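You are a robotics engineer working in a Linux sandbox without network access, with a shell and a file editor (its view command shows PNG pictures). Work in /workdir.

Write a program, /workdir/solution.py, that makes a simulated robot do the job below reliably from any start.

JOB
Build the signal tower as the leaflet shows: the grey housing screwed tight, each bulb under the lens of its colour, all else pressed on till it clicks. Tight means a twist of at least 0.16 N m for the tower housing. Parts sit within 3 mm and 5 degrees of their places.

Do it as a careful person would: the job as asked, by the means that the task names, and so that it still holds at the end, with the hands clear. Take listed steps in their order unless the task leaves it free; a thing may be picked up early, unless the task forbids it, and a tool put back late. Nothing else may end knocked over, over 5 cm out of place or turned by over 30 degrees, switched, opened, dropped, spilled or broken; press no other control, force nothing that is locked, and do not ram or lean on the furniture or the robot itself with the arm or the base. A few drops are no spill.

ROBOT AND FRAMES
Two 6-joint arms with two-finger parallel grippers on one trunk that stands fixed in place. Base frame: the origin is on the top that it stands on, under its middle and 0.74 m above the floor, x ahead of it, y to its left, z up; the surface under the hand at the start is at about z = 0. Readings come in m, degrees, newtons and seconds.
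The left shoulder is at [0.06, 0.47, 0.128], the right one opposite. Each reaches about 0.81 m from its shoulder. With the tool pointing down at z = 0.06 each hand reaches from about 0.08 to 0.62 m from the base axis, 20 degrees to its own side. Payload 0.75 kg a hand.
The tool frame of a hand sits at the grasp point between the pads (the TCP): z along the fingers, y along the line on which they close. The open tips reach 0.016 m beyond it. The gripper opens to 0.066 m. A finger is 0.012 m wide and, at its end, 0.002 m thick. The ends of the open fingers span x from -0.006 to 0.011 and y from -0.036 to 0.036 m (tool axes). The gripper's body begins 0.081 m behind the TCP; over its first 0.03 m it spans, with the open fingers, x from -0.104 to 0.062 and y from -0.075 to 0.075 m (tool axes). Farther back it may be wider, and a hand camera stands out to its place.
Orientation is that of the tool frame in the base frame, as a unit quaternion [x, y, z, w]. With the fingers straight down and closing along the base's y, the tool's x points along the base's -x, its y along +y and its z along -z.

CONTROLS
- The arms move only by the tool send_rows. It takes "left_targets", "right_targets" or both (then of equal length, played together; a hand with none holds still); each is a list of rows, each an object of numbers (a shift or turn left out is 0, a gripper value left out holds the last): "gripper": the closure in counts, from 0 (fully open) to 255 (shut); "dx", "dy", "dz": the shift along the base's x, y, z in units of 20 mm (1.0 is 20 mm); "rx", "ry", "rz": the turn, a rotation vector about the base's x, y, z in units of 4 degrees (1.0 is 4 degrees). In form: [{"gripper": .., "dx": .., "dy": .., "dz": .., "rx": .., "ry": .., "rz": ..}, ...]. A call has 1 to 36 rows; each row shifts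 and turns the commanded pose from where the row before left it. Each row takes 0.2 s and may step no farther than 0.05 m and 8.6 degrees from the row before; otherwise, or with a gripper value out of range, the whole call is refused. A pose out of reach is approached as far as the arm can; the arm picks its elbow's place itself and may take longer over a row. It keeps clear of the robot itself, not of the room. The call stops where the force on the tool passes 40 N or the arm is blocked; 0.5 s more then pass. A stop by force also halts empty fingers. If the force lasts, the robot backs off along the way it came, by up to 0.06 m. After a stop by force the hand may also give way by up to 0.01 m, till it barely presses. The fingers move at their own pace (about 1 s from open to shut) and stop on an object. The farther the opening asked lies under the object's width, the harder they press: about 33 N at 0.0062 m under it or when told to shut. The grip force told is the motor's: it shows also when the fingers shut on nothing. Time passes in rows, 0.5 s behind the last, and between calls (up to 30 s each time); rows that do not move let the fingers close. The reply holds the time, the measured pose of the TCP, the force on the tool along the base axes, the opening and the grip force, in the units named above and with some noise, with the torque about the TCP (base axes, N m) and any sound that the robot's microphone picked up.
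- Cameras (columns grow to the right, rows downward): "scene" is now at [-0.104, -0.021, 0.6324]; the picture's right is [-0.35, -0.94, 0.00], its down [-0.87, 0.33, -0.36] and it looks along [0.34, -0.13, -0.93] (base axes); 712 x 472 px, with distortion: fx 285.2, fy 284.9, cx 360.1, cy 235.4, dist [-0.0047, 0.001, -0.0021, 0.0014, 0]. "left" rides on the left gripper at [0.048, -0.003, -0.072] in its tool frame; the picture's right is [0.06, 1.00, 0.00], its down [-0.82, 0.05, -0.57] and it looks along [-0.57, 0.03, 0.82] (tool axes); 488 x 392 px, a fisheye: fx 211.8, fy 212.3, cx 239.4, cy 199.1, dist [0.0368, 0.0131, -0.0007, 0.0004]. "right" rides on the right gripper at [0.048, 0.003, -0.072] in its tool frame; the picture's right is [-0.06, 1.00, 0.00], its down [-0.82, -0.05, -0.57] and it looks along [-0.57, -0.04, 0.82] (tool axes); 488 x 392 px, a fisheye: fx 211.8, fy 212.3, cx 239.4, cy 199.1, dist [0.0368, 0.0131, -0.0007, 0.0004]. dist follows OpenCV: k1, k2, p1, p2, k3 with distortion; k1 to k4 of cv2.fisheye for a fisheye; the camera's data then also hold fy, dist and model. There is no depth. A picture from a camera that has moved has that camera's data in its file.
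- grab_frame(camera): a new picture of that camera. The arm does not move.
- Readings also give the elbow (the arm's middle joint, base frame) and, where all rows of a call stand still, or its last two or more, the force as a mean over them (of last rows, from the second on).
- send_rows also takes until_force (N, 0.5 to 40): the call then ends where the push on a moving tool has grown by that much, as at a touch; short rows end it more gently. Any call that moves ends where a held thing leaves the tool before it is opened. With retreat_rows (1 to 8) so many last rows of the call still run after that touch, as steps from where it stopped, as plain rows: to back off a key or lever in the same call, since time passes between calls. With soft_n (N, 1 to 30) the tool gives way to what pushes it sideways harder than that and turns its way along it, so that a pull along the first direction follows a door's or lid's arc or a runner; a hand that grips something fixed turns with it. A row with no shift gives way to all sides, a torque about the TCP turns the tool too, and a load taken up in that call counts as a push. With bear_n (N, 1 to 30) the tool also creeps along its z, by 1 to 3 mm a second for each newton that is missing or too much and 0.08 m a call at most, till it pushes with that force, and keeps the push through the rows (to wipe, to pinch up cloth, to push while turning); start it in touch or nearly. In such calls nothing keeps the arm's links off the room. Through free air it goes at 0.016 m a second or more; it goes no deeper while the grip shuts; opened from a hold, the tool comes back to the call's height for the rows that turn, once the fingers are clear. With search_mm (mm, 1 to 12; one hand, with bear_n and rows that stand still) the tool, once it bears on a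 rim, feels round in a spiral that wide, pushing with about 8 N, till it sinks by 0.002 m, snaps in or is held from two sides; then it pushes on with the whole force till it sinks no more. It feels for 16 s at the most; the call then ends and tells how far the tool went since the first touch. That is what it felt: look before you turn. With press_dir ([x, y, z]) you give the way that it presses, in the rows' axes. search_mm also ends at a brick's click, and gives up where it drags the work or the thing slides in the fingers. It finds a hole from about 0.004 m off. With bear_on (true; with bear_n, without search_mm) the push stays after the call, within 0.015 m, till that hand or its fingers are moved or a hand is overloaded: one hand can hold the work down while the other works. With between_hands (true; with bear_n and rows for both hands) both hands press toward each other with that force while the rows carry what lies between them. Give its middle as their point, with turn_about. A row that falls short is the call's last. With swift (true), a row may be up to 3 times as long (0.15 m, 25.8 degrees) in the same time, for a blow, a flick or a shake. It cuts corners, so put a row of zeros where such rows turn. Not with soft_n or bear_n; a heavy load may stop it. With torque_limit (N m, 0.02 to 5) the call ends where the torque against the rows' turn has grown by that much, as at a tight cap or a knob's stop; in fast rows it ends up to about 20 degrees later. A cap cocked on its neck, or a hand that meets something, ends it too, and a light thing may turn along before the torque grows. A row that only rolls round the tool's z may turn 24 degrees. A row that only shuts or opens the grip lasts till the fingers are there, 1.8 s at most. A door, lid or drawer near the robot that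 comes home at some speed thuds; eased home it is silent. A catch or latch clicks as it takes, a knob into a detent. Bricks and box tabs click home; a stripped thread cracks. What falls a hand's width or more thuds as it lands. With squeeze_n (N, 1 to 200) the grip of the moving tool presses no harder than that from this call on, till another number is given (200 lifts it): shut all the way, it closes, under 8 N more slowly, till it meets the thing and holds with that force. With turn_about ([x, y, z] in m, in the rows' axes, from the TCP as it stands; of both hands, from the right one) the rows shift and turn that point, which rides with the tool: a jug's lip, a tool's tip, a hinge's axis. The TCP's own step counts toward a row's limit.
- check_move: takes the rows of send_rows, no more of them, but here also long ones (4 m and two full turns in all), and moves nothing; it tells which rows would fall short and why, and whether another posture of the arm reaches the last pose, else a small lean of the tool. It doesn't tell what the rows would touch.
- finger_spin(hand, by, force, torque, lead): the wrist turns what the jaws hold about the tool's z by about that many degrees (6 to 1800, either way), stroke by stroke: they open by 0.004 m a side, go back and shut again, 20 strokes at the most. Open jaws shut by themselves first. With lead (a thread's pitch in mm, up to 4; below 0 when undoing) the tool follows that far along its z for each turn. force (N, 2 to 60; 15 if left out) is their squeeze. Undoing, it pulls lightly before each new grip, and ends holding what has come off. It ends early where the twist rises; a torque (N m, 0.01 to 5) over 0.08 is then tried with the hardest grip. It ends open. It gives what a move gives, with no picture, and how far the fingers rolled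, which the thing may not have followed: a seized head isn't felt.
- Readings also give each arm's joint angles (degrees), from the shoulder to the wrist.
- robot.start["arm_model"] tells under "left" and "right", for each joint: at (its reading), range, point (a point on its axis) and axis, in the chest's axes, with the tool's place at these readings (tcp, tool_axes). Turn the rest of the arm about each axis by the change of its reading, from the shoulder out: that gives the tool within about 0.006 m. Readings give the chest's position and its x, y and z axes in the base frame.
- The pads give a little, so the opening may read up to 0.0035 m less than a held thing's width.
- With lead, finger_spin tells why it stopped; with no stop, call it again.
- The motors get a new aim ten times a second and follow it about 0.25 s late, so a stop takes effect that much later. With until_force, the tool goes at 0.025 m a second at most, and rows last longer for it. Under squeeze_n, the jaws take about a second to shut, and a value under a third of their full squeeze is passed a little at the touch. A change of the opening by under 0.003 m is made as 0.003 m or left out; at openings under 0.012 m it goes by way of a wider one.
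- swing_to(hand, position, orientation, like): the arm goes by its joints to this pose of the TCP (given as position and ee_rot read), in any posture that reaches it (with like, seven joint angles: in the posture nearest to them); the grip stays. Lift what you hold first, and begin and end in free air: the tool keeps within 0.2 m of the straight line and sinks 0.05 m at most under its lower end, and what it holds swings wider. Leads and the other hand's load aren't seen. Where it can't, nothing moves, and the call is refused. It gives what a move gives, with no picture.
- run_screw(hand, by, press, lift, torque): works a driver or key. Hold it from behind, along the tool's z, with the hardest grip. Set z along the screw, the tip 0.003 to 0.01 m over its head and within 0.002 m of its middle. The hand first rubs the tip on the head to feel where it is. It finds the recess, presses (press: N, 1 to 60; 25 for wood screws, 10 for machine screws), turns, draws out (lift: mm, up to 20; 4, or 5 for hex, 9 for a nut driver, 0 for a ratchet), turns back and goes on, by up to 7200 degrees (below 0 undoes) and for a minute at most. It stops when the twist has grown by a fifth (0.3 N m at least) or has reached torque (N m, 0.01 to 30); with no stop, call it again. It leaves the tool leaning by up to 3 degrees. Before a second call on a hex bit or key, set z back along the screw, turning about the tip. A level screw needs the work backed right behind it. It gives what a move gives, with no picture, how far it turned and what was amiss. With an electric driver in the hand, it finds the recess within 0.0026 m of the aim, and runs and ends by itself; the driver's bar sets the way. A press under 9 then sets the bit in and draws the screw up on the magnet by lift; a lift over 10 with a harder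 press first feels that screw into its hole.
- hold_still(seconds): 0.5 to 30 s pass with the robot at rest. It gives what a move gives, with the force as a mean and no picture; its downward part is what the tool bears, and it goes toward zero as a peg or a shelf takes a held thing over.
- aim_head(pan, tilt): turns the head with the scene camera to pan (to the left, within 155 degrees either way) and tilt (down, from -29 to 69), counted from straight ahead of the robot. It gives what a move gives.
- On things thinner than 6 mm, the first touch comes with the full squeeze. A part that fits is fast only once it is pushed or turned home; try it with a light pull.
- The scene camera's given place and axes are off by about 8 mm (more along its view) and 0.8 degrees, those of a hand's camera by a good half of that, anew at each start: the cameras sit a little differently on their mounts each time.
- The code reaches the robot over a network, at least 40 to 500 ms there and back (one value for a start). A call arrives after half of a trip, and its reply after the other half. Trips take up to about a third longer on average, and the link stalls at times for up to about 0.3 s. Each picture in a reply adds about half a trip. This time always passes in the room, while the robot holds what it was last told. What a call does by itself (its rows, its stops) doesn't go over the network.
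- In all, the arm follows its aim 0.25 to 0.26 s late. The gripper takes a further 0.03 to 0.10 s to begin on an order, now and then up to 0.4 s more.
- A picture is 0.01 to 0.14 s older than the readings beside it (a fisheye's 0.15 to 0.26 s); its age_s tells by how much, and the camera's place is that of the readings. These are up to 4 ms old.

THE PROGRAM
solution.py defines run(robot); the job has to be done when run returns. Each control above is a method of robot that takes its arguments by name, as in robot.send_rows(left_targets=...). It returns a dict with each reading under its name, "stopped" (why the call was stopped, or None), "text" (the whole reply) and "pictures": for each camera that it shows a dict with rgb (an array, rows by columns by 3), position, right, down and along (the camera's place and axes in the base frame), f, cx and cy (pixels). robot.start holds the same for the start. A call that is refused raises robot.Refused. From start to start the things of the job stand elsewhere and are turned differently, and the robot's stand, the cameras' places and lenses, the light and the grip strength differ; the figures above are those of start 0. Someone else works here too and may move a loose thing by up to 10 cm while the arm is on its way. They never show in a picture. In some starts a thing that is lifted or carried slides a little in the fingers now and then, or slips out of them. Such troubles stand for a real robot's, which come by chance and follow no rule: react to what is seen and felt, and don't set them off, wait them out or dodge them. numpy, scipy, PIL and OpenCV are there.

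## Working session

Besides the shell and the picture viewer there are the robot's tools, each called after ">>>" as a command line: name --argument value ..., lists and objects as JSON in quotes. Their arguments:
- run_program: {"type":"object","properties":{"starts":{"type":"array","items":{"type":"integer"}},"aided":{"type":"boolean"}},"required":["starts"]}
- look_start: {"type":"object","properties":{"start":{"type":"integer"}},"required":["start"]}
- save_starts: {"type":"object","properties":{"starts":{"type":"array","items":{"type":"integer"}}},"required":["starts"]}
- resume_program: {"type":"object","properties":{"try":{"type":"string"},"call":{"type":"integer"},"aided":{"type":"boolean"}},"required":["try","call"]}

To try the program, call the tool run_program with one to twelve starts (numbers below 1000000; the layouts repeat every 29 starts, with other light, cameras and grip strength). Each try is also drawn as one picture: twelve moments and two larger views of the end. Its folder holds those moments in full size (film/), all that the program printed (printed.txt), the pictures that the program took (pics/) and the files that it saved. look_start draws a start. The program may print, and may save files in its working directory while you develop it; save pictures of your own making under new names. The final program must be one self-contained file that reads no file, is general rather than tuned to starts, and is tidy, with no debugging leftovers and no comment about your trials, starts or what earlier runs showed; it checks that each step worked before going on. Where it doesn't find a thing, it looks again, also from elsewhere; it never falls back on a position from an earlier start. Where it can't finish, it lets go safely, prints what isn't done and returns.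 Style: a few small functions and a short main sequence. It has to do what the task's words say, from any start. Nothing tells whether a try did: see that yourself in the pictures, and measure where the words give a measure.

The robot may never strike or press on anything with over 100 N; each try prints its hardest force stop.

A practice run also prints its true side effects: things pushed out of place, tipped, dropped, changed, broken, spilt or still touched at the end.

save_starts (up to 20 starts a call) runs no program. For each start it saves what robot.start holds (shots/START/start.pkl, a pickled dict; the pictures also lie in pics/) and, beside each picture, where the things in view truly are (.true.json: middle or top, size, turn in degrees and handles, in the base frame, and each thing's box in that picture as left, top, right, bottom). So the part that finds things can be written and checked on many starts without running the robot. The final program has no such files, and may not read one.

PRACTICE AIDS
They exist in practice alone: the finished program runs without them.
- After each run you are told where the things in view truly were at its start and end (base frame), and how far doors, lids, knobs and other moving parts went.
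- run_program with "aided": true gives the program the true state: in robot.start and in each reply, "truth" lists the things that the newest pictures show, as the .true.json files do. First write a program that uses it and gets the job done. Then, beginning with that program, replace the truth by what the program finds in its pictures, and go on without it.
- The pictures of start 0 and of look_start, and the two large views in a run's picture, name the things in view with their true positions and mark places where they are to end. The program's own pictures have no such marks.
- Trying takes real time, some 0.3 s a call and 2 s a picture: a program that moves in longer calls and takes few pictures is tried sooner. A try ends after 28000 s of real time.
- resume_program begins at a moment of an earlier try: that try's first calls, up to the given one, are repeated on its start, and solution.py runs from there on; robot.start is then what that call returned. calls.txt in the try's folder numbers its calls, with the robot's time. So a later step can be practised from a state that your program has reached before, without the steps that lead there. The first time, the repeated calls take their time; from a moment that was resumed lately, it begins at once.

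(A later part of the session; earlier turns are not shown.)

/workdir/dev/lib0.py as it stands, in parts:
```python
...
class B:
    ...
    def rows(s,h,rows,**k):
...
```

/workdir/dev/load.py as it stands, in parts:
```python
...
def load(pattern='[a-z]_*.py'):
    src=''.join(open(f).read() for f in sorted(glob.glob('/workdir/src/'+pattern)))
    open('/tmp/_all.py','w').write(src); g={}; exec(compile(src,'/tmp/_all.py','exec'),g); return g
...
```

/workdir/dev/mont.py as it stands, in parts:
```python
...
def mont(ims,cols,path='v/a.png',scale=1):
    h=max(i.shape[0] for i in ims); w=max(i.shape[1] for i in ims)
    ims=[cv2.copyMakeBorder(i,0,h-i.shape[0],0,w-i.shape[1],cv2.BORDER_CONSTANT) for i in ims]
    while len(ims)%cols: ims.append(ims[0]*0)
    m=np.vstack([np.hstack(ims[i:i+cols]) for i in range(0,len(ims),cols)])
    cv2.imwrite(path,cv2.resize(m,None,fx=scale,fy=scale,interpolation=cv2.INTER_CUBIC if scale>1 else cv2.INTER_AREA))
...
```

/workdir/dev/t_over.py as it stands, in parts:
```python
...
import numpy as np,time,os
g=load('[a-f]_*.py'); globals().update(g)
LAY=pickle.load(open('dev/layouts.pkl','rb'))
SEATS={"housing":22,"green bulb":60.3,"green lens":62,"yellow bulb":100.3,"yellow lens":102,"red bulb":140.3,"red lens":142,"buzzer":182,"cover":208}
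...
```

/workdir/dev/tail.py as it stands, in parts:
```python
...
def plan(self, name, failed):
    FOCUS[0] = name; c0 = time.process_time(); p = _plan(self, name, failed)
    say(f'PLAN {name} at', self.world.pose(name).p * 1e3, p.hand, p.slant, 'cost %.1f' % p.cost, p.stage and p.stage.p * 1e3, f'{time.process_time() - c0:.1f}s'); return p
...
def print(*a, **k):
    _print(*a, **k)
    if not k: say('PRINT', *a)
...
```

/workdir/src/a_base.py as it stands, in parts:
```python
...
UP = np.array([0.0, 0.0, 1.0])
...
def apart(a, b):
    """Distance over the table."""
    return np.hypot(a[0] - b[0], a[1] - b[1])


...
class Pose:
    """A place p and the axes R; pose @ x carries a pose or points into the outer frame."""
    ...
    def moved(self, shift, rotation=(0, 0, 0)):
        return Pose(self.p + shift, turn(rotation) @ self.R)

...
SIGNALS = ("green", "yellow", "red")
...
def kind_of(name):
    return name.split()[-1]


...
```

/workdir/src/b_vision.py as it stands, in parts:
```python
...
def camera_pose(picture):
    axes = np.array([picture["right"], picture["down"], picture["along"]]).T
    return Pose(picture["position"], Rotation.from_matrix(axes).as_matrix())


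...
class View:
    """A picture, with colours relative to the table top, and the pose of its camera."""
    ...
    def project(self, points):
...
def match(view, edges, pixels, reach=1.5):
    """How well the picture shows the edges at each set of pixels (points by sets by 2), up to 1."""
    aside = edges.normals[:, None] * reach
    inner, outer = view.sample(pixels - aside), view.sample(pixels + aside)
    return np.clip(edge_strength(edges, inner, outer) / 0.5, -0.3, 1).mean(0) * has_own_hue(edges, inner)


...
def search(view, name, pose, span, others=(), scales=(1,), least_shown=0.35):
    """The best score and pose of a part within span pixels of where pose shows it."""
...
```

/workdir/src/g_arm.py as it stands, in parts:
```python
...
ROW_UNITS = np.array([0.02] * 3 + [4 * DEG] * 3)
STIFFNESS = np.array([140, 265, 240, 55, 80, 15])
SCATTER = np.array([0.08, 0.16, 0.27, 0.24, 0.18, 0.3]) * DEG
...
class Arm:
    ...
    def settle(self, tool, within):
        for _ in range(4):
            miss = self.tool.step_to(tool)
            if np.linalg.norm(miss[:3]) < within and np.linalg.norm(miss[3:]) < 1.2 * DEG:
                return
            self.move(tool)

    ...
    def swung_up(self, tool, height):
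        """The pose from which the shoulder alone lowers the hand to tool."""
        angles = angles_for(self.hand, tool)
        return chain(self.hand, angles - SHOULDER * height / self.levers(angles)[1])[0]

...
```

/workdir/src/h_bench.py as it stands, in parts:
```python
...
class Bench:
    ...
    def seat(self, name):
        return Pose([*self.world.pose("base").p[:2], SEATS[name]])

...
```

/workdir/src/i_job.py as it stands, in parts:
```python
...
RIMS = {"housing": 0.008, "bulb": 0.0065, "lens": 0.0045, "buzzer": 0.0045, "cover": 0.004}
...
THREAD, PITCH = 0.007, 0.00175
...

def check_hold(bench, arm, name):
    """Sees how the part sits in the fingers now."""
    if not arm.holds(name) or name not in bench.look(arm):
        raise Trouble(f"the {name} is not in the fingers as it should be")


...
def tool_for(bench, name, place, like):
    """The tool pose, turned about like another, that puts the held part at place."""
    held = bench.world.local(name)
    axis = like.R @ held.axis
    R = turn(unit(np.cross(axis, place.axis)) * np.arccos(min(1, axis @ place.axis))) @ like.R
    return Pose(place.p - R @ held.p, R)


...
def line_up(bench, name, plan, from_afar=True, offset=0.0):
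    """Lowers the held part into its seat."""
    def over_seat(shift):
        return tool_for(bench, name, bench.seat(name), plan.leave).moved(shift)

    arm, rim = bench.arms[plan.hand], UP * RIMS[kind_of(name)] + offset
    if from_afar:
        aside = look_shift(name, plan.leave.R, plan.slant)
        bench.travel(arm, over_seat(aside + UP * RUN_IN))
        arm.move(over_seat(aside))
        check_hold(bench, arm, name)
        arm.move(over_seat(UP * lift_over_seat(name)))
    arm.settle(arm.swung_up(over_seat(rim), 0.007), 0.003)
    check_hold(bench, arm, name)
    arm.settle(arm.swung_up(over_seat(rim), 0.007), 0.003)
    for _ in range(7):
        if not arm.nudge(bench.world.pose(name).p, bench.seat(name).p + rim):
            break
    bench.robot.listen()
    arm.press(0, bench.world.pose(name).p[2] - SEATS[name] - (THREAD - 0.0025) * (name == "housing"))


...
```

>>> run_program --starts '[2122,2131,2132,2133,2134,2135,2136,2137,2138,2139,2140,2141]' --aided false

```text
start 2122: the program ran to its end; ended at 650 s after 336 calls; force stops 0; side effects: none; picture: runs/059_start2122/film.png
truly, at the start (base frame, m): tower housing middle [0.3, -0.199, 0.023], turned -157.0 degrees; green bulb middle [0.22, 0.166, 0.008], turned -87.0 degrees; green lens middle [0.197, -0.038, 0.023], turned -10.0 degrees; yellow bulb middle [0.292, 0.186, 0.008], turned -42.0 degrees; yellow lens middle [0.381, 0.153, 0.023], turned 144.0 degrees; red bulb middle [0.206, 0.455, 0.008], turned -133.0 degrees; red lens middle [0.357, -0.01, 0.023], turned -177.0 degrees; tower buzzer middle [0.062, 0.187, 0.016], turned 82.0 degrees; tower cover middle [0.121, -0.173, 0.009], turned 3.0 degrees; signal tower leaflet middle [0.538, -0.039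, 0.133], turned -87.0 degrees; bulb block middle [0.19, 0.315, 0.008], turned -90.0 degrees
truly, at the end (base frame, m): tower housing middle [0.17, 0.1, 0.045], turned 146.0 degrees; green lens middle [0.17, 0.1, 0.085], turned -10.0 degrees; yellow lens middle [0.17, 0.1, 0.125], turned 114.0 degrees; red lens middle [0.17, 0.1, 0.165], turned 66.0 degrees; tower buzzer middle [0.17, 0.1, 0.198], turned 97.0 degrees; tower cover middle [0.17, 0.1, 0.217], turned 3.0 degrees; bulb block middle [0.19, 0.315, 0.008], turned -90.0 degrees
Mishap: the red bulb is not where it was.
Mishap: stopped in row 5 (left hand): the held thing left the tool; the commanded pose is now the measured one.
The signal tower is built.

start 2131: the program ran to its end; ended at 645 s after 391 calls; force stops 0; side effects: none; picture: runs/059_start2131/film.png
truly, at the start (base frame, m): tower housing middle [0.355, 0.201, 0.023], turned 133.0 degrees; green bulb middle [0.157, 0.165, 0.008], turned -61.0 degrees; green lens middle [0.306, -0.144, 0.023], turned 50.0 degrees; yellow bulb middle [0.274, 0.256, 0.008], turned -54.0 degrees; yellow lens middle [0.297, 0.087, 0.023], turned -77.0 degrees; red bulb middle [0.363, 0.285, 0.008], turned -61.0 degrees; red lens middle [0.236, -0.005, 0.023], turned 117.0 degrees; tower buzzer middle [0.134, 0.275, 0.016], turned -150.0 degrees; tower cover middle [0.197, -0.287, 0.009], turned 147.0 degrees; signal tower leaflet middle [0.523, 0.01, 0.133], turned -87.0 degrees; bulb block middle [0.244, 0.281, 0.008], turned -101.0 degrees
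truly, at the end (base frame, m): tower housing middle [0.17, 0.1, 0.045], turned -150.0 degrees; green lens middle [0.17, 0.1, 0.085], turned 21.0 degrees; yellow lens middle [0.17, 0.1, 0.125], turned -107.0 degrees; red lens middle [0.17, 0.1, 0.165], turned 101.0 degrees; tower buzzer middle [0.17, 0.1, 0.198], turned -75.0 degrees; tower cover middle [0.17, 0.1, 0.217], turned 72.0 degrees; bulb block middle [0.244, 0.281, 0.008], turned -101.0 degrees
Mishap: the green bulb is not where it was.
A catch is open: pressing the green lens again.
A catch is open: pressing the yellow lens again.
A catch is open: pressing the green lens again.
A catch is open: pressing the yellow lens again.
The signal tower is built.

start 2132: the program ran to its end; ended at 529 s after 329 calls; force stops 0; side effects: none; picture: runs/059_start2132/film.png
truly, at the start (base frame, m): tower housing middle [0.25, 0.183, 0.023], turned -162.0 degrees; green bulb middle [0.071, 0.104, 0.008], turned 146.0 degrees; green lens middle [0.057, -0.229, 0.023], turned 43.0 degrees; yellow bulb middle [-0.011, 0.177, 0.008], turned 50.0 degrees; yellow lens middle [0.325, -0.022, 0.023], turned -127.0 degrees; red bulb middle [0.024, 0.084, 0.008], turned 23.0 degrees; red lens middle [0.214, 0.096, 0.023], turned 150.0 degrees; tower buzzer middle [0.235, 0.311, 0.016], turned -49.0 degrees; tower cover middle [0.118, -0.071, 0.009], turned 147.0 degrees; signal tower leaflet middle [0.49, 0.072, 0.133], turned -87.0 degrees; bulb block middle [0.14, 0.265, 0.008], turned -90.0 degrees
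truly, at the end (base frame, m): tower housing middle [0.12, 0.05, 0.045], turned 176.0 degrees; green lens middle [0.12, 0.05, 0.085], turned -77.0 degrees; yellow lens middle [0.12, 0.05, 0.125], turned -67.0 degrees; red lens middle [0.12, 0.05, 0.165], turned -180.0 degrees; tower buzzer middle [0.12, 0.05, 0.198], turned 10.0 degrees; tower cover middle [0.12, 0.05, 0.217], turned 117.0 degrees; bulb block middle [0.14, 0.265, 0.008], turned -90.0 degrees
The signal tower is built.

start 2133: the program ran to its end; ended at 470 s after 286 calls; force stops 0; side effects: none; picture: runs/059_start2133/film.png
truly, at the start (base frame, m): tower housing middle [0.365, 0.023, 0.023], turned -173.0 degrees; green bulb middle [0.365, 0.225, 0.008], turned -167.0 degrees; green lens middle [0.372, -0.074, 0.023], turned 144.0 degrees; yellow bulb middle [0.3, 0.195, 0.008], turned 45.0 degrees; yellow lens middle [0.135, -0.151, 0.023], turned -101.0 degrees; red bulb middle [0.377, 0.151, 0.008], turned -114.0 degrees; red lens middle [0.319, -0.26, 0.023], turned 42.0 degrees; tower buzzer middle [0.244, 0.355, 0.016], turned 166.0 degrees; tower cover middle [0.262, 0.087, 0.009], turned 61.0 degrees; signal tower leaflet middle [0.538, 0.009, 0.133], turned -91.0 degrees; bulb block middle [0.19, 0.215, 0.008], turned -90.0 degrees
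truly, at the end (base frame, m): tower housing middle [0.17, 0.0, 0.045], turned 171.0 degrees; green lens middle [0.17, 0.0, 0.085], turned 174.0 degrees; yellow lens middle [0.17, 0.0, 0.125], turned -101.0 degrees; red lens middle [0.17, 0.0, 0.165], turned 72.0 degrees; tower buzzer middle [0.17, 0.0, 0.198], turned -18.0 degrees; tower cover middle [0.17, 0.0, 0.217], turned 61.0 degrees; bulb block middle [0.19, 0.215, 0.008], turned -90.0 degrees
The signal tower is built.

start 2134: the program ran to its end; ended at 658 s after 333 calls; force stops 1, the hardest at 40 N; side effects: none; picture: runs/059_start2134/film.png
truly, at the start (base frame, m): tower housing middle [0.123, -0.206, 0.023], turned -65.0 degrees; green bulb middle [0.375, -0.071, 0.008], turned 172.0 degrees; green lens middle [0.315, -0.163, 0.023], turned 146.0 degrees; yellow bulb middle [0.207, 0.459, 0.008], turned 122.0 degrees; yellow lens middle [0.295, -0.022, 0.023], turned -70.0 degrees; red bulb middle [0.328, 0.175, 0.008], turned 114.0 degrees; red lens middle [0.383, 0.271, 0.023], turned -44.0 degrees; tower buzzer middle [0.335, 0.068, 0.016], turned -173.0 degrees; tower cover middle [0.33, -0.252, 0.009], turned -20.0 degrees; signal tower leaflet middle [0.585, 0.018, 0.133], turned -95.0 degrees; bulb block middle [0.24, 0.265, 0.008], turned -90.0 degrees
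truly, at the end (base frame, m): tower housing middle [0.22, 0.05, 0.045], turned -146.0 degrees; green lens middle [0.22, 0.05, 0.085], turned 176.0 degrees; yellow lens middle [0.22, 0.05, 0.125], turned -70.0 degrees; red lens middle [0.22, 0.05, 0.165], turned -89.0 degrees; tower buzzer middle [0.22, 0.05, 0.198], turned -128.0 degrees; tower cover middle [0.22, 0.05, 0.217], turned 160.0 degrees; bulb block middle [0.24, 0.265, 0.008], turned -90.0 degrees
A catch is open: pressing the green lens again.
A catch is open: pressing the green lens again.
The signal tower is built.

start 2135: the program ran to its end; ended at 753 s after 418 calls; force stops 1, the hardest at 40 N; side effects: none; picture: runs/059_start2135/film.png
truly, at the start (base frame, m): tower housing middle [0.402, 0.168, 0.023], turned 178.0 degrees; green bulb middle [0.333, 0.423, 0.008], turned 58.0 degrees; green lens middle [0.155, -0.215, 0.023], turned -118.0 degrees; yellow bulb middle [0.198, 0.078, 0.008], turned 102.0 degrees; yellow lens middle [0.231, 0.23, 0.023], turned 161.0 degrees; red bulb middle [0.36, 0.332, 0.008], turned -145.0 degrees; red lens middle [0.351, -0.064, 0.023], turned 112.0 degrees; tower buzzer middle [0.277, 0.065, 0.016], turned -7.0 degrees; tower cover middle [0.359, 0.063, 0.009], turned -131.0 degrees; bulb block middle [0.24, 0.365, 0.008], turned -90.0 degrees; signal tower leaflet middle [0.561, 0.17, 0.133], turned -87.0 degrees
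truly, at the end (base frame, m): tower housing middle [0.22, 0.15, 0.045], turned -97.0 degrees; green lens middle [0.22, 0.15, 0.085], turned 62.0 degrees; yellow lens middle [0.22, 0.15, 0.125], turned 12.0 degrees; red lens middle [0.22, 0.15, 0.165], turned 112.0 degrees; tower buzzer middle [0.22, 0.15, 0.198], turned -37.0 degrees; tower cover middle [0.22, 0.15, 0.217], turned -144.0 degrees; bulb block middle [0.24, 0.365, 0.008], turned -90.0 degrees; signal tower leaflet middle [0.561, 0.17, 0.133], turned -87.0 degrees
A catch is open: pressing the green lens again.
A catch is open: pressing the green lens again.
A catch is open: pressing the green lens again.
The signal tower is built.

start 2136: the program ran to its end; ended at 703 s after 398 calls; force stops 1, the hardest at 40 N; side effects: none; picture: runs/059_start2136/film.png
truly, at the start (base frame, m): tower housing middle [0.111, -0.09, 0.023], turned 29.0 degrees; green bulb middle [0.149, 0.098, 0.008], turned -2.0 degrees; green lens middle [0.427, -0.225, 0.023], turned 112.0 degrees; yellow bulb middle [0.356, 0.353, 0.008], turned 140.0 degrees; yellow lens middle [0.408, 0.149, 0.023], turned -8.0 degrees; red bulb middle [0.209, 0.218, 0.008], turned 140.0 degrees; red lens middle [0.442, -0.027, 0.023], turned -83.0 degrees; tower buzzer middle [0.27, 0.492, 0.016], turned 164.0 degrees; tower cover middle [0.309, -0.166, 0.009], turned 180.0 degrees; bulb block middle [0.29, 0.315, 0.008], turned -90.0 degrees; signal tower leaflet middle [0.624, 0.016, 0.133], turned -83.0 degrees
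truly, at the end (base frame, m): tower housing middle [0.27, 0.1, 0.045], turned 62.0 degrees; green lens middle [0.27, 0.1, 0.085], turned -173.0 degrees; yellow lens middle [0.27, 0.1, 0.125], turned 7.0 degrees; red lens middle [0.27, 0.1, 0.165], turned -98.0 degrees; tower buzzer middle [0.27, 0.1, 0.198], turned 16.0 degrees; tower cover middle [0.27, 0.1, 0.217], turned 176.0 degrees; bulb block middle [0.29, 0.315, 0.008], turned -90.0 degrees
A catch is open: pressing the green lens again.
A catch is open: pressing the yellow lens again.
A catch is open: pressing the green lens again.
A catch is open: pressing the yellow lens again.
The signal tower is built.

start 2137: the program ran to its end; ended at 655 s after 386 calls; force stops 1, the hardest at 40 N; side effects: none; picture: runs/059_start2137/film.png
truly, at the start (base frame, m): tower housing middle [0.007, -0.224, 0.023], turned -57.0 degrees; green bulb middle [0.261, 0.115, 0.008], turned -126.0 degrees; green lens middle [0.408, -0.161, 0.023], turned 177.0 degrees; yellow bulb middle [0.126, 0.182, 0.008], turned -76.0 degrees; yellow lens middle [0.067, 0.272, 0.023], turned -174.0 degrees; red bulb middle [0.18, -0.283, 0.008], turned 47.0 degrees; red lens middle [0.383, -0.309, 0.023], turned 61.0 degrees; tower buzzer middle [0.322, 0.046, 0.016], turned 11.0 degrees; tower cover middle [0.248, -0.039, 0.009], turned 117.0 degrees; bulb block middle [0.19, 0.115, 0.008], turned -90.0 degrees; signal tower leaflet middle [0.55, -0.101, 0.133], turned -90.0 degrees
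truly, at the end (base frame, m): tower housing middle [0.17, -0.1, 0.045], turned -73.0 degrees; green lens middle [0.17, -0.1, 0.085], turned -124.0 degrees; yellow lens middle [0.17, -0.1, 0.125], turned 51.0 degrees; red bulb middle [0.17, -0.1, 0.157], turned -95.0 degrees; red lens middle [0.17, -0.1, 0.165], turned 165.0 degrees; tower buzzer middle [0.17, -0.1, 0.198], turned 26.0 degrees; tower cover middle [0.17, -0.1, 0.217], turned -78.0 degrees; bulb block middle [0.19, 0.115, 0.008], turned -90.0 degrees
Mishap: the red bulb is not where it was.
A catch is open: pressing the green lens again.
The signal tower is built.

start 2138: the program ran to its end; ended at 604 s after 329 calls; force stops 0; side effects: none; picture: runs/059_start2138/film.png
truly, at the start (base frame, m): tower housing middle [0.263, -0.124, 0.023], turned 107.0 degrees; green bulb middle [0.289, 0.229, 0.008], turned -83.0 degrees; green lens middle [0.229, -0.219, 0.023], turned -108.0 degrees; yellow bulb middle [0.406, 0.326, 0.008], turned 150.0 degrees; yellow lens middle [0.286, 0.152, 0.023], turned 128.0 degrees; red bulb middle [0.372, 0.392, 0.008], turned -74.0 degrees; red lens middle [-0.003, -0.122, 0.023], turned 95.0 degrees; tower buzzer middle [0.293, 0.055, 0.016], turned 24.0 degrees; tower cover middle [0.364, -0.272, 0.009], turned 142.0 degrees; signal tower leaflet middle [0.525, 0.055, 0.133], turned -93.0 degrees; bulb block middle [0.19, 0.215, 0.008], turned -90.0 degrees
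truly, at the end (base frame, m): tower housing middle [0.17, 0.0, 0.045], turned 123.0 degrees; green lens middle [0.17, 0.0, 0.085], turned -63.0 degrees; yellow lens middle [0.17, 0.0, 0.125], turned 113.0 degrees; red bulb middle [0.17, 0.0, 0.157], turned 76.0 degrees; red lens middle [0.17, 0.0, 0.165], turned 66.0 degrees; tower buzzer middle [0.17, 0.0, 0.198], turned 39.0 degrees; tower cover middle [0.17, 0.0, 0.217], turned -173.0 degrees; bulb block middle [0.19, 0.215, 0.008], turned -90.0 degrees
The signal tower is built.

start 2139: the program ran to its end; ended at 487 s after 331 calls; force stops 1, the hardest at 40 N; side effects: none; picture: runs/059_start2139/film.png
truly, at the start (base frame, m): tower housing middle [0.097, -0.085, 0.023], turned 85.0 degrees; green bulb middle [0.287, 0.251, 0.008], turned 8.0 degrees; green lens middle [0.237, -0.143, 0.023], turned -31.0 degrees; yellow bulb middle [0.265, 0.182, 0.008], turned -59.0 degrees; yellow lens middle [0.281, 0.409, 0.023], turned 126.0 degrees; red bulb middle [0.168, 0.243, 0.008], turned 62.0 degrees; red lens middle [0.352, -0.004, 0.023], turned 10.0 degrees; tower buzzer middle [0.255, 0.074, 0.016], turned -90.0 degrees; tower cover middle [0.237, -0.023, 0.009], turned 133.0 degrees; signal tower leaflet middle [0.503, 0.134, 0.133], turned -90.0 degrees; bulb block middle [0.19, 0.365, 0.008], turned -90.0 degrees
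truly, at the end (base frame, m): tower housing middle [0.17, 0.15, 0.045], turned 104.0 degrees; green lens middle [0.17, 0.15, 0.085], turned -46.0 degrees; yellow lens middle [0.17, 0.15, 0.125], turned 93.0 degrees; red lens middle [0.17, 0.15, 0.165], turned -35.0 degrees; tower buzzer middle [0.17, 0.15, 0.198], turned -105.0 degrees; tower cover middle [0.17, 0.15, 0.217], turned 139.0 degrees; bulb block middle [0.19, 0.365, 0.008], turned -90.0 degrees; signal tower leaflet middle [0.503, 0.134, 0.133], turned -90.0 degrees
The signal tower is built.

start 2140: the program ran to its end; ended at 518 s after 331 calls; force stops 0; side effects: none; picture: runs/059_start2140/film.png
truly, at the start (base frame, m): tower housing middle [0.45, 0.163, 0.023], turned -108.0 degrees; green bulb middle [0.211, 0.258, 0.008], turned 111.0 degrees; green lens middle [0.222, 0.043, 0.023], turned 33.0 degrees; yellow bulb middle [0.179, 0.355, 0.008], turned -148.0 degrees; yellow lens middle [0.371, 0.119, 0.023], turned 179.0 degrees; red bulb middle [0.326, 0.204, 0.008], turned -20.0 degrees; red lens middle [0.504, -0.181, 0.023], turned -35.0 degrees; tower buzzer middle [0.388, 0.378, 0.016], turned -48.0 degrees; tower cover middle [0.319, -0.158, 0.009], turned -121.0 degrees; bulb block middle [0.29, 0.315, 0.008], turned -90.0 degrees; signal tower leaflet middle [0.618, 0.207, 0.133], turned -91.0 degrees
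truly, at the end (base frame, m): tower housing middle [0.27, 0.1, 0.045], turned -50.0 degrees; green lens middle [0.27, 0.1, 0.085], turned 33.0 degrees; yellow lens middle [0.27, 0.1, 0.125], turned -121.0 degrees; red lens middle [0.27, 0.1, 0.165], turned 43.0 degrees; tower buzzer middle [0.27, 0.1, 0.198], turned -153.0 degrees; tower cover middle [0.27, 0.1, 0.217], turned -139.0 degrees; bulb block middle [0.29, 0.315, 0.008], turned -90.0 degrees
The signal tower is built.

start 2141: the program ran to its end; ended at 734 s after 366 calls; force stops 0; side effects: none; picture: runs/059_start2141/film.png
truly, at the start (base frame, m): tower housing middle [0.382, -0.13, 0.023], turned -151.0 degrees; green bulb middle [0.199, 0.361, 0.008], turned 98.0 degrees; green lens middle [0.212, -0.213, 0.023], turned -176.0 degrees; yellow bulb middle [0.455, 0.098, 0.008], turned -19.0 degrees; yellow lens middle [0.282, 0.188, 0.023], turned 83.0 degrees; red bulb middle [0.41, 0.191, 0.008], turned 179.0 degrees; red lens middle [0.383, 0.108, 0.023], turned -154.0 degrees; tower buzzer middle [0.435, 0.307, 0.016], turned -49.0 degrees; tower cover middle [0.413, 0.022, 0.009], turned -94.0 degrees; bulb block middle [0.29, 0.315, 0.008], turned -90.0 degrees; signal tower leaflet middle [0.632, 0.064, 0.133], turned -90.0 degrees
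truly, at the end (base frame, m): tower housing middle [0.27, 0.1, 0.045], turned -62.0 degrees; green lens middle [0.27, 0.1, 0.085], turned 34.0 degrees; yellow lens middle [0.27, 0.1, 0.125], turned 83.0 degrees; red lens middle [0.27, 0.1, 0.165], turned 176.0 degrees; tower buzzer middle [0.27, 0.1, 0.198], turned -80.0 degrees; tower cover middle [0.27, 0.1, 0.217], turned -64.0 degrees; bulb block middle [0.29, 0.315, 0.008], turned -90.0 degrees
A catch is open: pressing the green lens again.
The signal tower is built.
```

```bash
cd /workdir; cp solution.py dev/final_059.py; ls runs/059_start2122 runs/059_start2122/film; ls runs/059_start2122/pics | wc -l; ls runs/059_start2122/pics | tail -4; python3 - <<'E'
import glob,pickle
for d in sorted(glob.glob('runs/058*')):
    y=[]
    for p in sorted(glob.glob(d+'/look_*.pkl')):
        t=pickle.load(open(p,'rb'))['truth'].get('tower housing')
        if t and abs(t['centre'][2]-0.045)<0.0006: y.append(t['yaw'])
    print(d[-4:],min(y),max(y),end=' | ')
E
cat dev/mont.py
```

```text
runs/059_start2122:
calls.txt
film
film.png
pics
printed.txt
solution.py

runs/059_start2122/film:
00_0s.png
01_36s.png
02_76s.png
03_108s.png
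04_164s.png
05_223s.png
06_328s.png
07_404s.png
08_483s.png
09_537s.png
10_600s.png
11_650s.png
204
375_left.json
375_left.png
377_scene.json
377_scene.png
2088 114.0 114.0 | 2089 140.0 140.0 | 2090 115.0 115.0 | 2091 -20.0 -20.0 | 2092 -169.0 -169.0 | 2094 89.0 89.0 | 2095 -6.0 -6.0 | 2096 37.0 37.0 | 2098 127.0 127.0 | 2099 51.0 51.0 | 2100 83.0 83.0 | 2101 -154.0 -154.0 | import pickle,cv2,numpy as np,sys
def mont(ims,cols,path='v/a.png',scale=1):
    h=max(i.shape[0] for i in ims); w=max(i.shape[1] for i in ims)
    ims=[cv2.copyMakeBorder(i,0,h-i.shape[0],0,w-i.shape[1],cv2.BORDER_CONSTANT) for i in ims]
    while len(ims)%cols: ims.append(ims[0]*0)
    m=np.vstack([np.hstack(ims[i:i+cols]) for i in range(0,len(ims),cols)])
    cv2.imwrite(path,cv2.resize(m,None,fx=scale,fy=scale,interpolation=cv2.INTER_CUBIC if scale>1 else cv2.INTER_AREA))
if __name__=='__main__':
    L=pickle.load(open(sys.argv[1]+'/log.pkl','rb'))
    idx=eval(sys.argv[2]); cols=int(sys.argv[3]); sc=float(sys.argv[4]); crop=eval(sys.argv[5]) if len(sys.argv)>5 else None
    ims=[]
    for i in idx:
        if i>=len(L): break
        im=L[i]['pic']['rgb'][:,:,::-1].copy()
        if crop: im=im[crop[1]:crop[3],crop[0]:crop[2]].copy()
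        im=cv2.resize(im,None,fx=sc,fy=sc,interpolation=cv2.INTER_CUBIC if sc>1 else cv2.INTER_AREA)
        cv2.putText(im,f"{i} {L[i]['tag']}",(3,14),0,0.45,(0,255,255),1); ims.append(im)
    mont(ims,cols)
```

```bash
cd /workdir; cat > dev/verify.py <<'E'
import sys; sys.path.insert(0,'dev'); from load import *; from mont import mont
import numpy as np,cv2
globals().update(load('[a-f]_*.py')); LAY=pickle.load(open('dev/layouts.pkl','rb'))
ims=[]
for d in sorted(sum((glob.glob(f'runs/{r}*') for r in sys.argv[1:]),[])):
    s=int(d.split('start')[1]); base=np.array(LAY[s%29][0]['base'][0]); best={}
    for p in sorted(glob.glob(d+'/pics/*_scene.png')):
        c=json.load(open(p[:-3]+'json')); rgb=cv2.imread(p)[:,:,::-1]
        c=c.get('camera',c); pic=dict(c,rgb=rgb); pic.setdefault('f',c.get('fx'))
        v=View('scene',pic,camera_pose(pic)); px=v.project(base+UP*0.12).astype(int)
        crop=cv2.resize(cv2.getRectSubPix(rgb[:,:,::-1].copy(),(64,104),px.astype(float).tolist()),None,fx=1.9,fy=1.9,interpolation=cv2.INTER_CUBIC)
        for n,z in (('green bulb',.06),('yellow bulb',.1),('red bulb',.14)):
            lens=n.split()[0]+' lens'
            sc=search(v,n,Pose(base+UP*z),10)[0]-max(0,search(v,lens,Pose(base+UP*(z+.002)),10)[0]-0.7)*3
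            if sc>best.get(n,(-9,))[0]: best[n]=(sc,crop)
    im=np.hstack([b[1] for b in best.values()]+[crop]); cv2.putText(im,str(s),(3,14),0,0.5,(0,0,255),1); ims.append(im)
mont(ims,3)
E
python3 dev/verify.py 059
```

```text
(no output)
```

View /workdir/v/a.png

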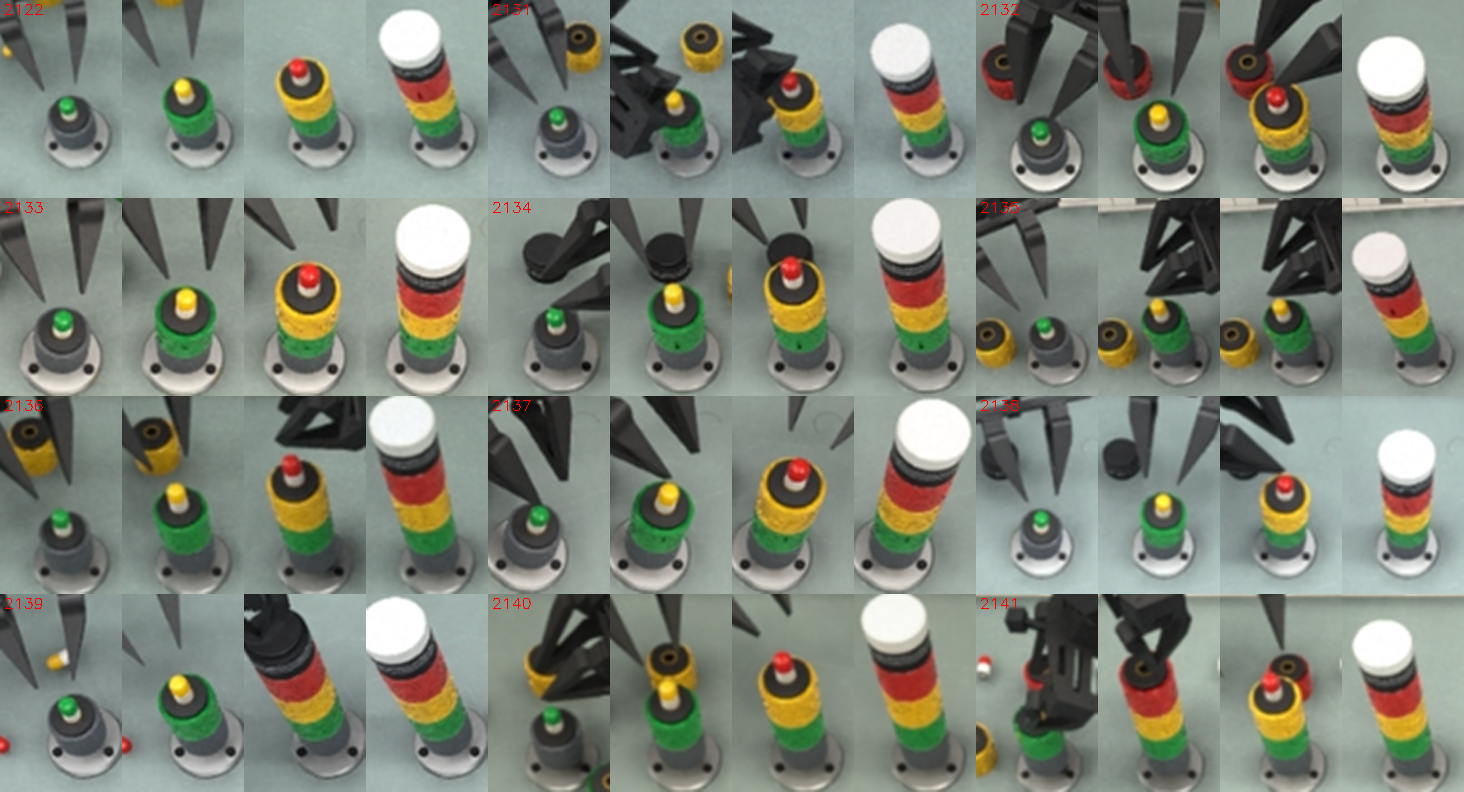

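```bash
cd /workdir; cat > dev/verify.py <<'E'
import sys; sys.path.insert(0,'dev'); from load import *; from mont import mont
import numpy as np,cv2
globals().update(load('[a-f]_*.py')); LAY=pickle.load(open('dev/layouts.pkl','rb'))
ims=[]
def view(p):
    c=json.load(open(p[:-3]+'json')); rgb=cv2.imread(p)[:,:,::-1]; c=c.get('camera',c); pic=dict(c,rgb=rgb); pic.setdefault('f',c.get('fx'))
    return View(p.split('_')[-1][:-4],pic,camera_pose(pic)),rgb[:,:,::-1].copy()
for d in sorted(sum((glob.glob(f'runs/{r}*') for r in sys.argv[1:]),[])):
    s=int(d.split('start')[1]); base=np.array(LAY[s%29][0]['base'][0]); best={}
    for p in sorted(glob.glob(d+'/pics/*_left.png')+glob.glob(d+'/pics/*_right.png')):
        c=json.load(open(p[:-3]+'json')); c=c.get('camera',c)
        if apart(c['position'],base)>0.16: continue
        v,bgr=view(p)
        for n,z,under in (('green bulb',.06,'housing'),('yellow bulb',.1,'green lens'),('red bulb',.14,'yellow lens')):
            dist=np.linalg.norm(v.pose.p-base-UP*z)
            if not 0.11<dist<0.23 or v.pose.p[2]<z+0.07: continue
            sc,low=search(v,under,Pose(base+UP*(z-.038)),30)
            if sc<0.55: continue
            sc2,pose=search(v,n,low.moved(UP*0.038),6); sc+=2*sc2
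            if sc>best.get(n,(-9,))[0]:
                k=int(0.085*212/dist); best[n]=(sc,cv2.resize(cv2.getRectSubPix(bgr,(k,k),v.project(pose.p).tolist()),(120,120),interpolation=cv2.INTER_CUBIC))
    v,bgr=view(sorted(glob.glob(d+'/pics/*_scene.png'))[-1]); last=cv2.resize(cv2.getRectSubPix(bgr,(110,110),v.project(base+UP*0.12).tolist()),(120,120))
    im=np.hstack([best.get(n+' bulb',(0,last*0))[1] for n in SIGNALS]+[last]); cv2.putText(im,str(s),(3,14),0,0.5,(0,0,255),1); ims.append(im)
mont(ims,3)
E
python3 dev/verify.py 059; python3 - <<'E'
import sys; sys.path.insert(0,'dev'); from mont import mont
import json,cv2,numpy as np
ims=[]
for s in range(29):
    t=[t for t in json.load(open(f'shots/{s}/pics/000_scene.true.json'))['things'] if 'leaflet' in t['name']]
    if not t: print(s,'none'); continue
    l,tp,r,b=[int(x) for x in t[0]['box']]; im=cv2.imread(f'shots/{s}/pics/000_scene.png')[max(tp,0):b,max(l,0):r]
    im=cv2.resize(im,(240,160),interpolation=cv2.INTER_CUBIC); cv2.putText(im,str(s),(3,14),0,0.5,(0,0,255),1); ims.append(im)
mont(ims,6,'v/b.png')
E
```

```text
21 none
```

View /workdir/v/a.png

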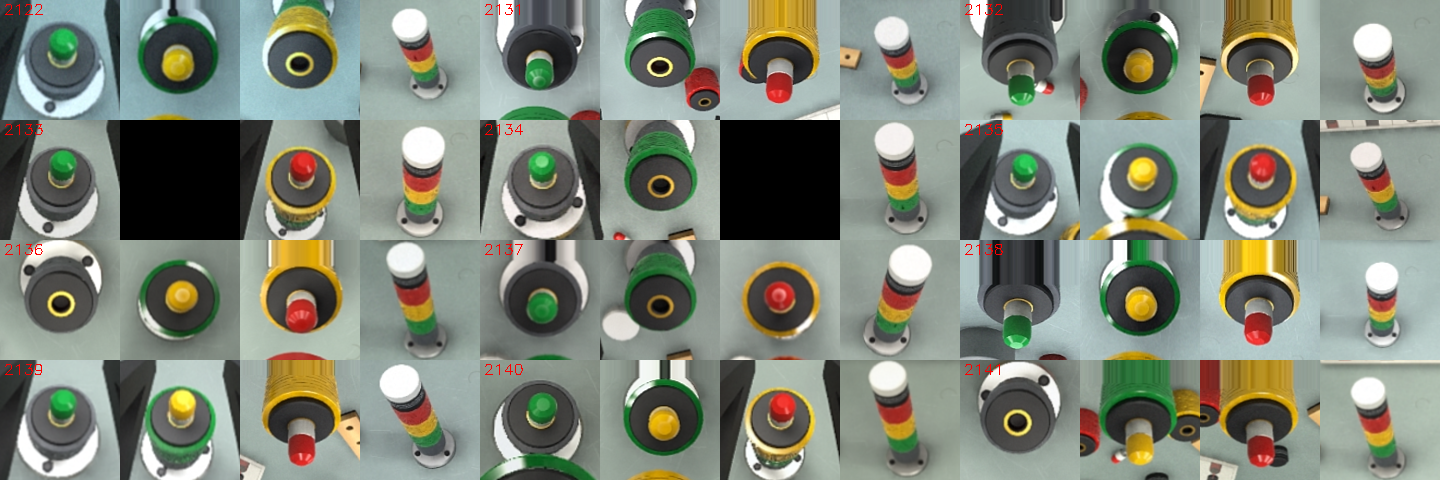

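View /workdir/v/b.png

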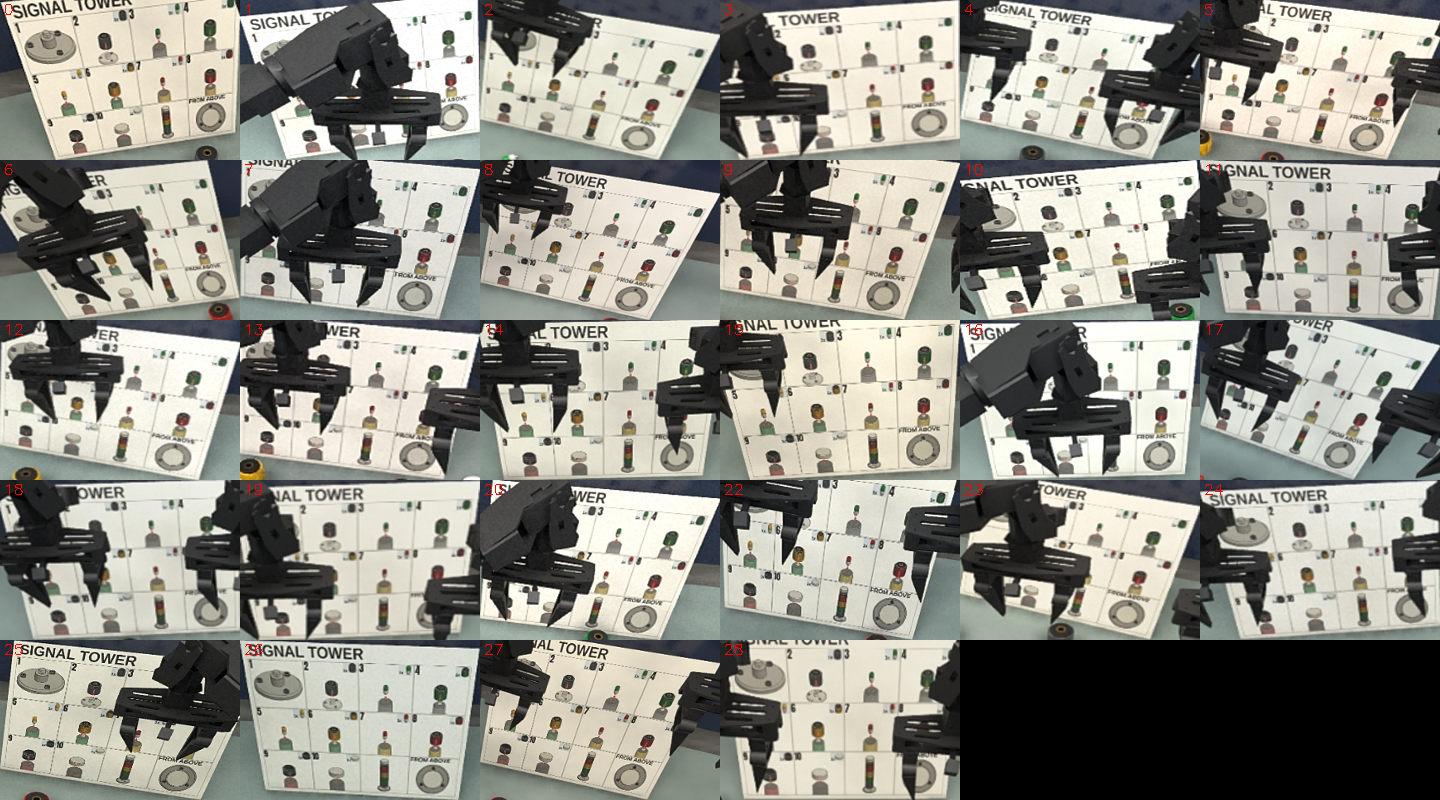

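```bash
cd /workdir; cat > dev/pops.py <<'E'
import re,glob,sys,numpy as np,pickle
LAY=pickle.load(open('dev/layouts.pkl','rb')); rows=[]
for d in sorted(glob.glob('runs/*/out.txt')):
    if not any(d[5:].startswith(a) for a in sys.argv[2:]): continue
    base=LAY[int(d.split('start')[1].split('/')[0])%29][0]['base'][0]
    L=open(d).read().splitlines(); cur=None
    for i,l in enumerate(L):
        m=re.match(r'PLAN (.*) at \[.*\] (\w+) (-?\d+) cost',l)
        if m: name,hand,sl=m[1],m[2],int(m[3]); cur=None
        if l.startswith('== checkpoint') and ' over ' in l and name!='housing':
            r=base[:2]-[0.06,0.47 if hand=='left' else -0.47]; reach=np.linalg.norm(r); r/=reach; t=np.array([-r[1],r[0]])
            cur=dict(run=d[-12:-8],name=name,hand=hand,sl=sl,reach=reach,at=[],ev='',open=True); rows.append(cur)
        if cur and cur['open']:
            if 'follow<' in l: cur['open']=False
            elif 'heard' in l: cur['ev']+=''.join(e[0].upper() for e in re.findall('snap|pop',l.split('heard')[1]))
            m=re.match(r' +at \[(.*?)\] tilt \[(.*?)\] press (\d+)',l)
            if m and int(m[3])!=5:
                p=np.array(m[1].split(),float); k=np.array(m[2].split(),float); cur['at'].append([p[:2]@r,p[:2]@t,p[2],k@r,k@t,int(m[3])])
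pickle.dump(rows,open('/tmp/pops.pkl','wb'))
np.set_printoptions(precision=2,suppress=True,linewidth=200)
for n in ('green lens','yellow lens','red bulb','red lens','buzzer','cover'):
    for pop in (0,1):
        R=[r for r in rows if r['name']==n and 'S' in r['ev'] and ('P' in r['ev'])==pop]
        if R:
            a=np.array([r['at'][0] for r in R]); b=np.array([r['at'][-1] for r in R])
            print(n,'pop' if pop else 'ok ',len(R),'first',a.mean(0)[:3],'last',b.mean(0),'sd',b.std(0)[[0,1,3,4]],'reach %.2f'%np.mean([r['reach'] for r in R]))
if sys.argv[1]!='-':
    for r in sorted((r for r in rows if r['name']==sys.argv[1]),key=lambda r:r['at'][-1][0]): print(r['run'],r['hand'][0],r['sl'],'%.2f'%r['reach'],np.array(r['at'][-1]),r['ev'])
E
python3 dev/pops.py buzzer 039 040 058
```

```text
green lens ok  34 first [-0.18  0.18  2.74] last [-0.79  0.17  0.61  0.43 -0.04 22.29] sd [0.4  0.46 0.21 0.2 ] reach 0.51
yellow lens ok  34 first [0.07 0.1  2.46] last [-0.67  0.17  0.37  0.52 -0.01 21.76] sd [0.39 0.36 0.27 0.15] reach 0.45
red bulb ok  28 first [0.28 0.03 3.89] last [-0.22  0.11  0.97  0.56  0.01 20.21] sd [0.41 0.56 0.22 0.33] reach 0.46
red bulb pop 6 first [0.9  0.05 6.08] last [-0.72  0.1   0.9   0.49  0.01 21.  ] sd [0.65 0.53 0.1  0.35] reach 0.49
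red lens ok  24 first [0.28 0.1  2.26] last [-0.85  0.13  0.48  0.74 -0.04 21.25] sd [0.42 0.36 0.17 0.15] reach 0.42
red lens pop 10 first [0.28 0.12 2.65] last [-0.69  0.3   0.62  0.6  -0.03 19.4 ] sd [0.72 0.23 0.21 0.15] reach 0.44
buzzer ok  20 first [0.23 0.09 2.56] last [-0.36  0.14  0.58  0.49  0.   20.9 ] sd [0.35 0.32 0.28 0.16] reach 0.44
buzzer pop 14 first [ 0.42 -0.11  2.04] last [-0.38  0.15  0.06  0.6  -0.04 22.57] sd [0.46 0.36 0.37 0.2 ] reach 0.44
cover ok  24 first [0.49 0.04 3.07] last [-0.53  0.08 -0.    0.59 -0.01 17.25] sd [0.6  0.45 0.27 0.14] reach 0.49
cover pop 9 first [0.32 0.27 2.27] last [-0.96  0.21 -0.23  0.68 -0.04 22.  ] sd [1.06 0.21 0.3  0.12] reach 0.49
2041 l -15 0.45 [-1.16  0.34  0.2   1.04 -0.08 20.  ] SPS
2087 l -15 0.42 [-1.13 -0.16  0.4   0.81 -0.   20.  ] S
2042 l 30 0.44 [-1.09 -0.23  0.6   0.41 -0.01 20.  ] S
2096 l -30 0.52 [-1.09  0.42  0.1  -0.2  -0.2  26.  ] SPPSS
2099 l -15 0.45 [-0.86  0.55  0.4   0.41 -0.05 14.  ] SPS
2037 l 15 0.51 [-0.85  0.05  0.    0.59 -0.15 26.  ] SPS
2064 l 0 0.39 [-0.83  0.36  0.6   0.44  0.07 26.  ] S
2040 r -30 0.52 [-0.76 -0.01  0.6   0.26 -0.1  14.  ] S
2044 l 15 0.39 [-0.64  0.3  -0.7   0.52 -0.36 32.  ] SP
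2101 l 0 0.36 [-0.49 -0.09  0.4   0.31 -0.05 26.  ] S
2081 l 0 0.34 [-0.44  0.26  0.5   1.14 -0.08 26.  ] S
2049 l 15 0.43 [-0.44  1.05  1.6   0.63  0.1  20.  ] S
2079 r -15 0.38 [-0.4   0.29  0.5   0.76 -0.08 20.  ] S
2030 l 30 0.53 [-0.37  0.69  0.8   0.12  0.08 20.  ] S
2095 l 15 0.51 [-0.31  0.03  0.2   0.36  0.06 20.  ] S
2047 l 0 0.45 [-0.31 -0.52 -0.2   0.48  0.14 20.  ] SPS
2080 r -15 0.49 [-0.29  0.34  0.5   0.38 -0.32 20.  ] S
2068 r 0 0.45 [-0.28 -0.11  0.2   0.85  0.01 26.  ] SPPSS
2098 r -30 0.52 [-0.27 -0.12  0.3   0.4  -0.15 20.  ] S
2036 l 0 0.36 [-0.27  0.58  0.4   0.58 -0.18 26.  ] SPPSS
2086 l 15 0.42 [-0.26  0.34  0.4   0.69 -0.1  14.  ] SP
2091 l 15 0.52 [-0.26 -0.32  0.7   0.    0.   20.  ] S
2077 l 0 0.36 [-0.22  0.22  0.    1.16  0.09 26.  ] SSPPSS
2090 l 15 0.38 [-0.16  0.23 -0.1   1.04  0.13 20.  ] SPPSS
2084 l 0 0.39 [-0.16  0.15  0.3   0.72  0.3  20.  ] S
2094 l 0 0.36 [-0.09  0.04  0.7   0.63 -0.09 20.  ] S
2085 l 15 0.38 [-0.03  0.41  0.4   0.59 -0.1  20.  ] S
2100 l 30 0.44 [-0.03 -0.1   1.    0.54  0.48 26.  ] S
2089 l 30 0.51 [ 0.    0.    0.7  -0.04 -0.09 20.  ] S
2043 l 0 0.36 [ 0.    0.22  0.3   0.85 -0.09 20.  ] S
2088 l 30 0.53 [ 0.2  -0.04  0.5   0.43  0.11 20.  ] S
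2067 l -30 0.52 [ 0.21  0.5   0.   -0.   -0.2  26.  ] SP
2083 l 0 0.43 [ 0.29 -0.51 -0.4   0.84 -0.13 20.  ] PSPS
2092 l 15 0.45 [ 0.3  -0.33  0.5   0.4   0.49 20.  ] SPPS
```

```bash
cd /workdir; cat > dev/pops2.py <<'E'
import re,glob,sys,numpy as np,pickle
np.set_printoptions(precision=1,suppress=True,linewidth=200); R={}
for d in sorted(glob.glob('runs/*/out.txt')):
    if not any(d[5:].startswith(a) for a in sys.argv[1:]): continue
    L=open(d).read().splitlines()
    for i,l in enumerate(L):
        m=re.match(r'PLAN (.*) at \[.*\] (\w+) (-?\d+) cost',l)
        if m: name,hand,sl=m[1],m[2],int(m[3])
        m=re.match(r' +at \[(.*?)\] tilt \[(.*?)\] press (\d+) dq \[(.*)\]',l)
        if m and name in('red lens','buzzer','cover') and 'limit' not in L[i-1]:
            F=np.array(re.search(r'F \[(.*?)\]',L[i-1])[1].split(),float) if ' F [' in L[i-1] else np.zeros(3)*np.nan
            R.setdefault((int(m[3]),'snap' in L[i-1].split('Tz')[-1]),[]).append([*map(float,m[4].split()),F[2],np.hypot(*F[:2])])
for k in sorted(R):
    if len(R[k])>4: a=np.array(R[k]); print(k,len(a),np.nanmean(a,0),'sd',np.nanstd(a,0))
E
python3 dev/pops2.py 039 040 058
```

```text
(0, False) 101 [ -0.1 116.3   1.9   1.7  -7.   -0.5   2.7   5.5] sd [ 7.1 31.1 11.5 16.3 18.6 15.8  2.3  3. ]
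(5, False) 82 [-0.3  2.  -6.8 -0.6  2.1 -1.1  5.4  3.9] sd [ 4.5  6.2 24.  10.2 16.8 12.7  3.9  2.6]
(5, True) 22 [-0.6  3.5 -5.7 -0.   7.  -0.7  6.7  4.3] sd [ 4.2  5.6 10.6  7.8 11.1  9.4  2.6  2.5]
(8, False) 100 [-0.1  8.8  2.   1.5  5.5 -2.1 11.1  2.9] sd [ 4.9 10.3 10.5 13.1 14.2 15.3  3.1  2.1]
(14, False) 84 [ 0.4  0.8  4.3  0.   3.4  0.4 17.9  3.2] sd [ 4.3  4.8 14.6 10.3 11.2 10.5  3.1  2.1]
(14, True) 17 [-0.9  3.8 12.1 -1.3  4.7  1.3 19.7  4.1] sd [ 7.   9.1 10.9 16.4 17.4 16.3  3.1  2.9]
(20, False) 22 [ 0.1 -0.7  3.9  0.1  1.7 -0.7 24.5  3.9] sd [ 6.   3.6  6.3 11.6  8.2 11.2  2.8  2.5]
(20, True) 61 [ 1.3  0.9 14.6 -1.1 -2.   4.1 25.   5.1] sd [ 5.6  6.6  9.9  9.3 15.  15.6  3.4  3. ]
(26, True) 20 [ 0.7  3.  16.1 -0.1 -0.5  2.8 31.6  7.1] sd [ 4.3  7.5 13.8  9.3 11.2 10.8  3.3  4.3]
```

```bash
cd /workdir; rm -rf dev/src_059; cp -r src dev/src_059; python3 - <<'E'
def sub(path, old, new):
    s = open(path).read(); assert s.count(old) == 1, (path, old, s.count(old))
    open(path, 'w').write(s.replace(old, new))
j = 'src/i_job.py'
sub(j, '''    """Lowers the held part into its seat."""
    def over_seat(shift):
        return tool_for(bench, name, bench.seat(name), plan.leave).moved(shift)

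    arm, rim = bench.arms[plan.hand], UP * RIMS[kind_of(name)] + offset
''', '''    """Lowers the held part into its seat, through the middle of the rim and ending upright."""
    def over_seat(shift):
        return tool_for(bench, name, bench.seat(name), plan.leave).moved(shift)

    def poise():
        arm.settle(arm.swung_up(over_seat(UP * end + offset), rim - end + 0.007), 0.003)

    arm, rim, end = bench.arms[plan.hand], RIMS[kind_of(name)], (THREAD - 0.0025) * (name == "housing")
''')
sub(j, '''    arm.settle(arm.swung_up(over_seat(rim), 0.007), 0.003)
    check_hold(bench, arm, name)
    arm.settle(arm.swung_up(over_seat(rim), 0.007), 0.003)
''', '''    poise()
    check_hold(bench, arm, name)
    poise()
''')
sub(j, 'bench.seat(name).p + rim):', 'bench.seat(name).p + UP * rim + offset):')
sub(j, 'SEATS[name] - (THREAD - 0.0025) * (name == "housing"))', 'SEATS[name] - end)')
sub('src/g_arm.py', '[140, 265, 240, 55, 80, 15]', '[140, 265, 310, 55, 80, 15]')
E
./mk.sh dev/tail.py
```

```text
2083 solution.py
```

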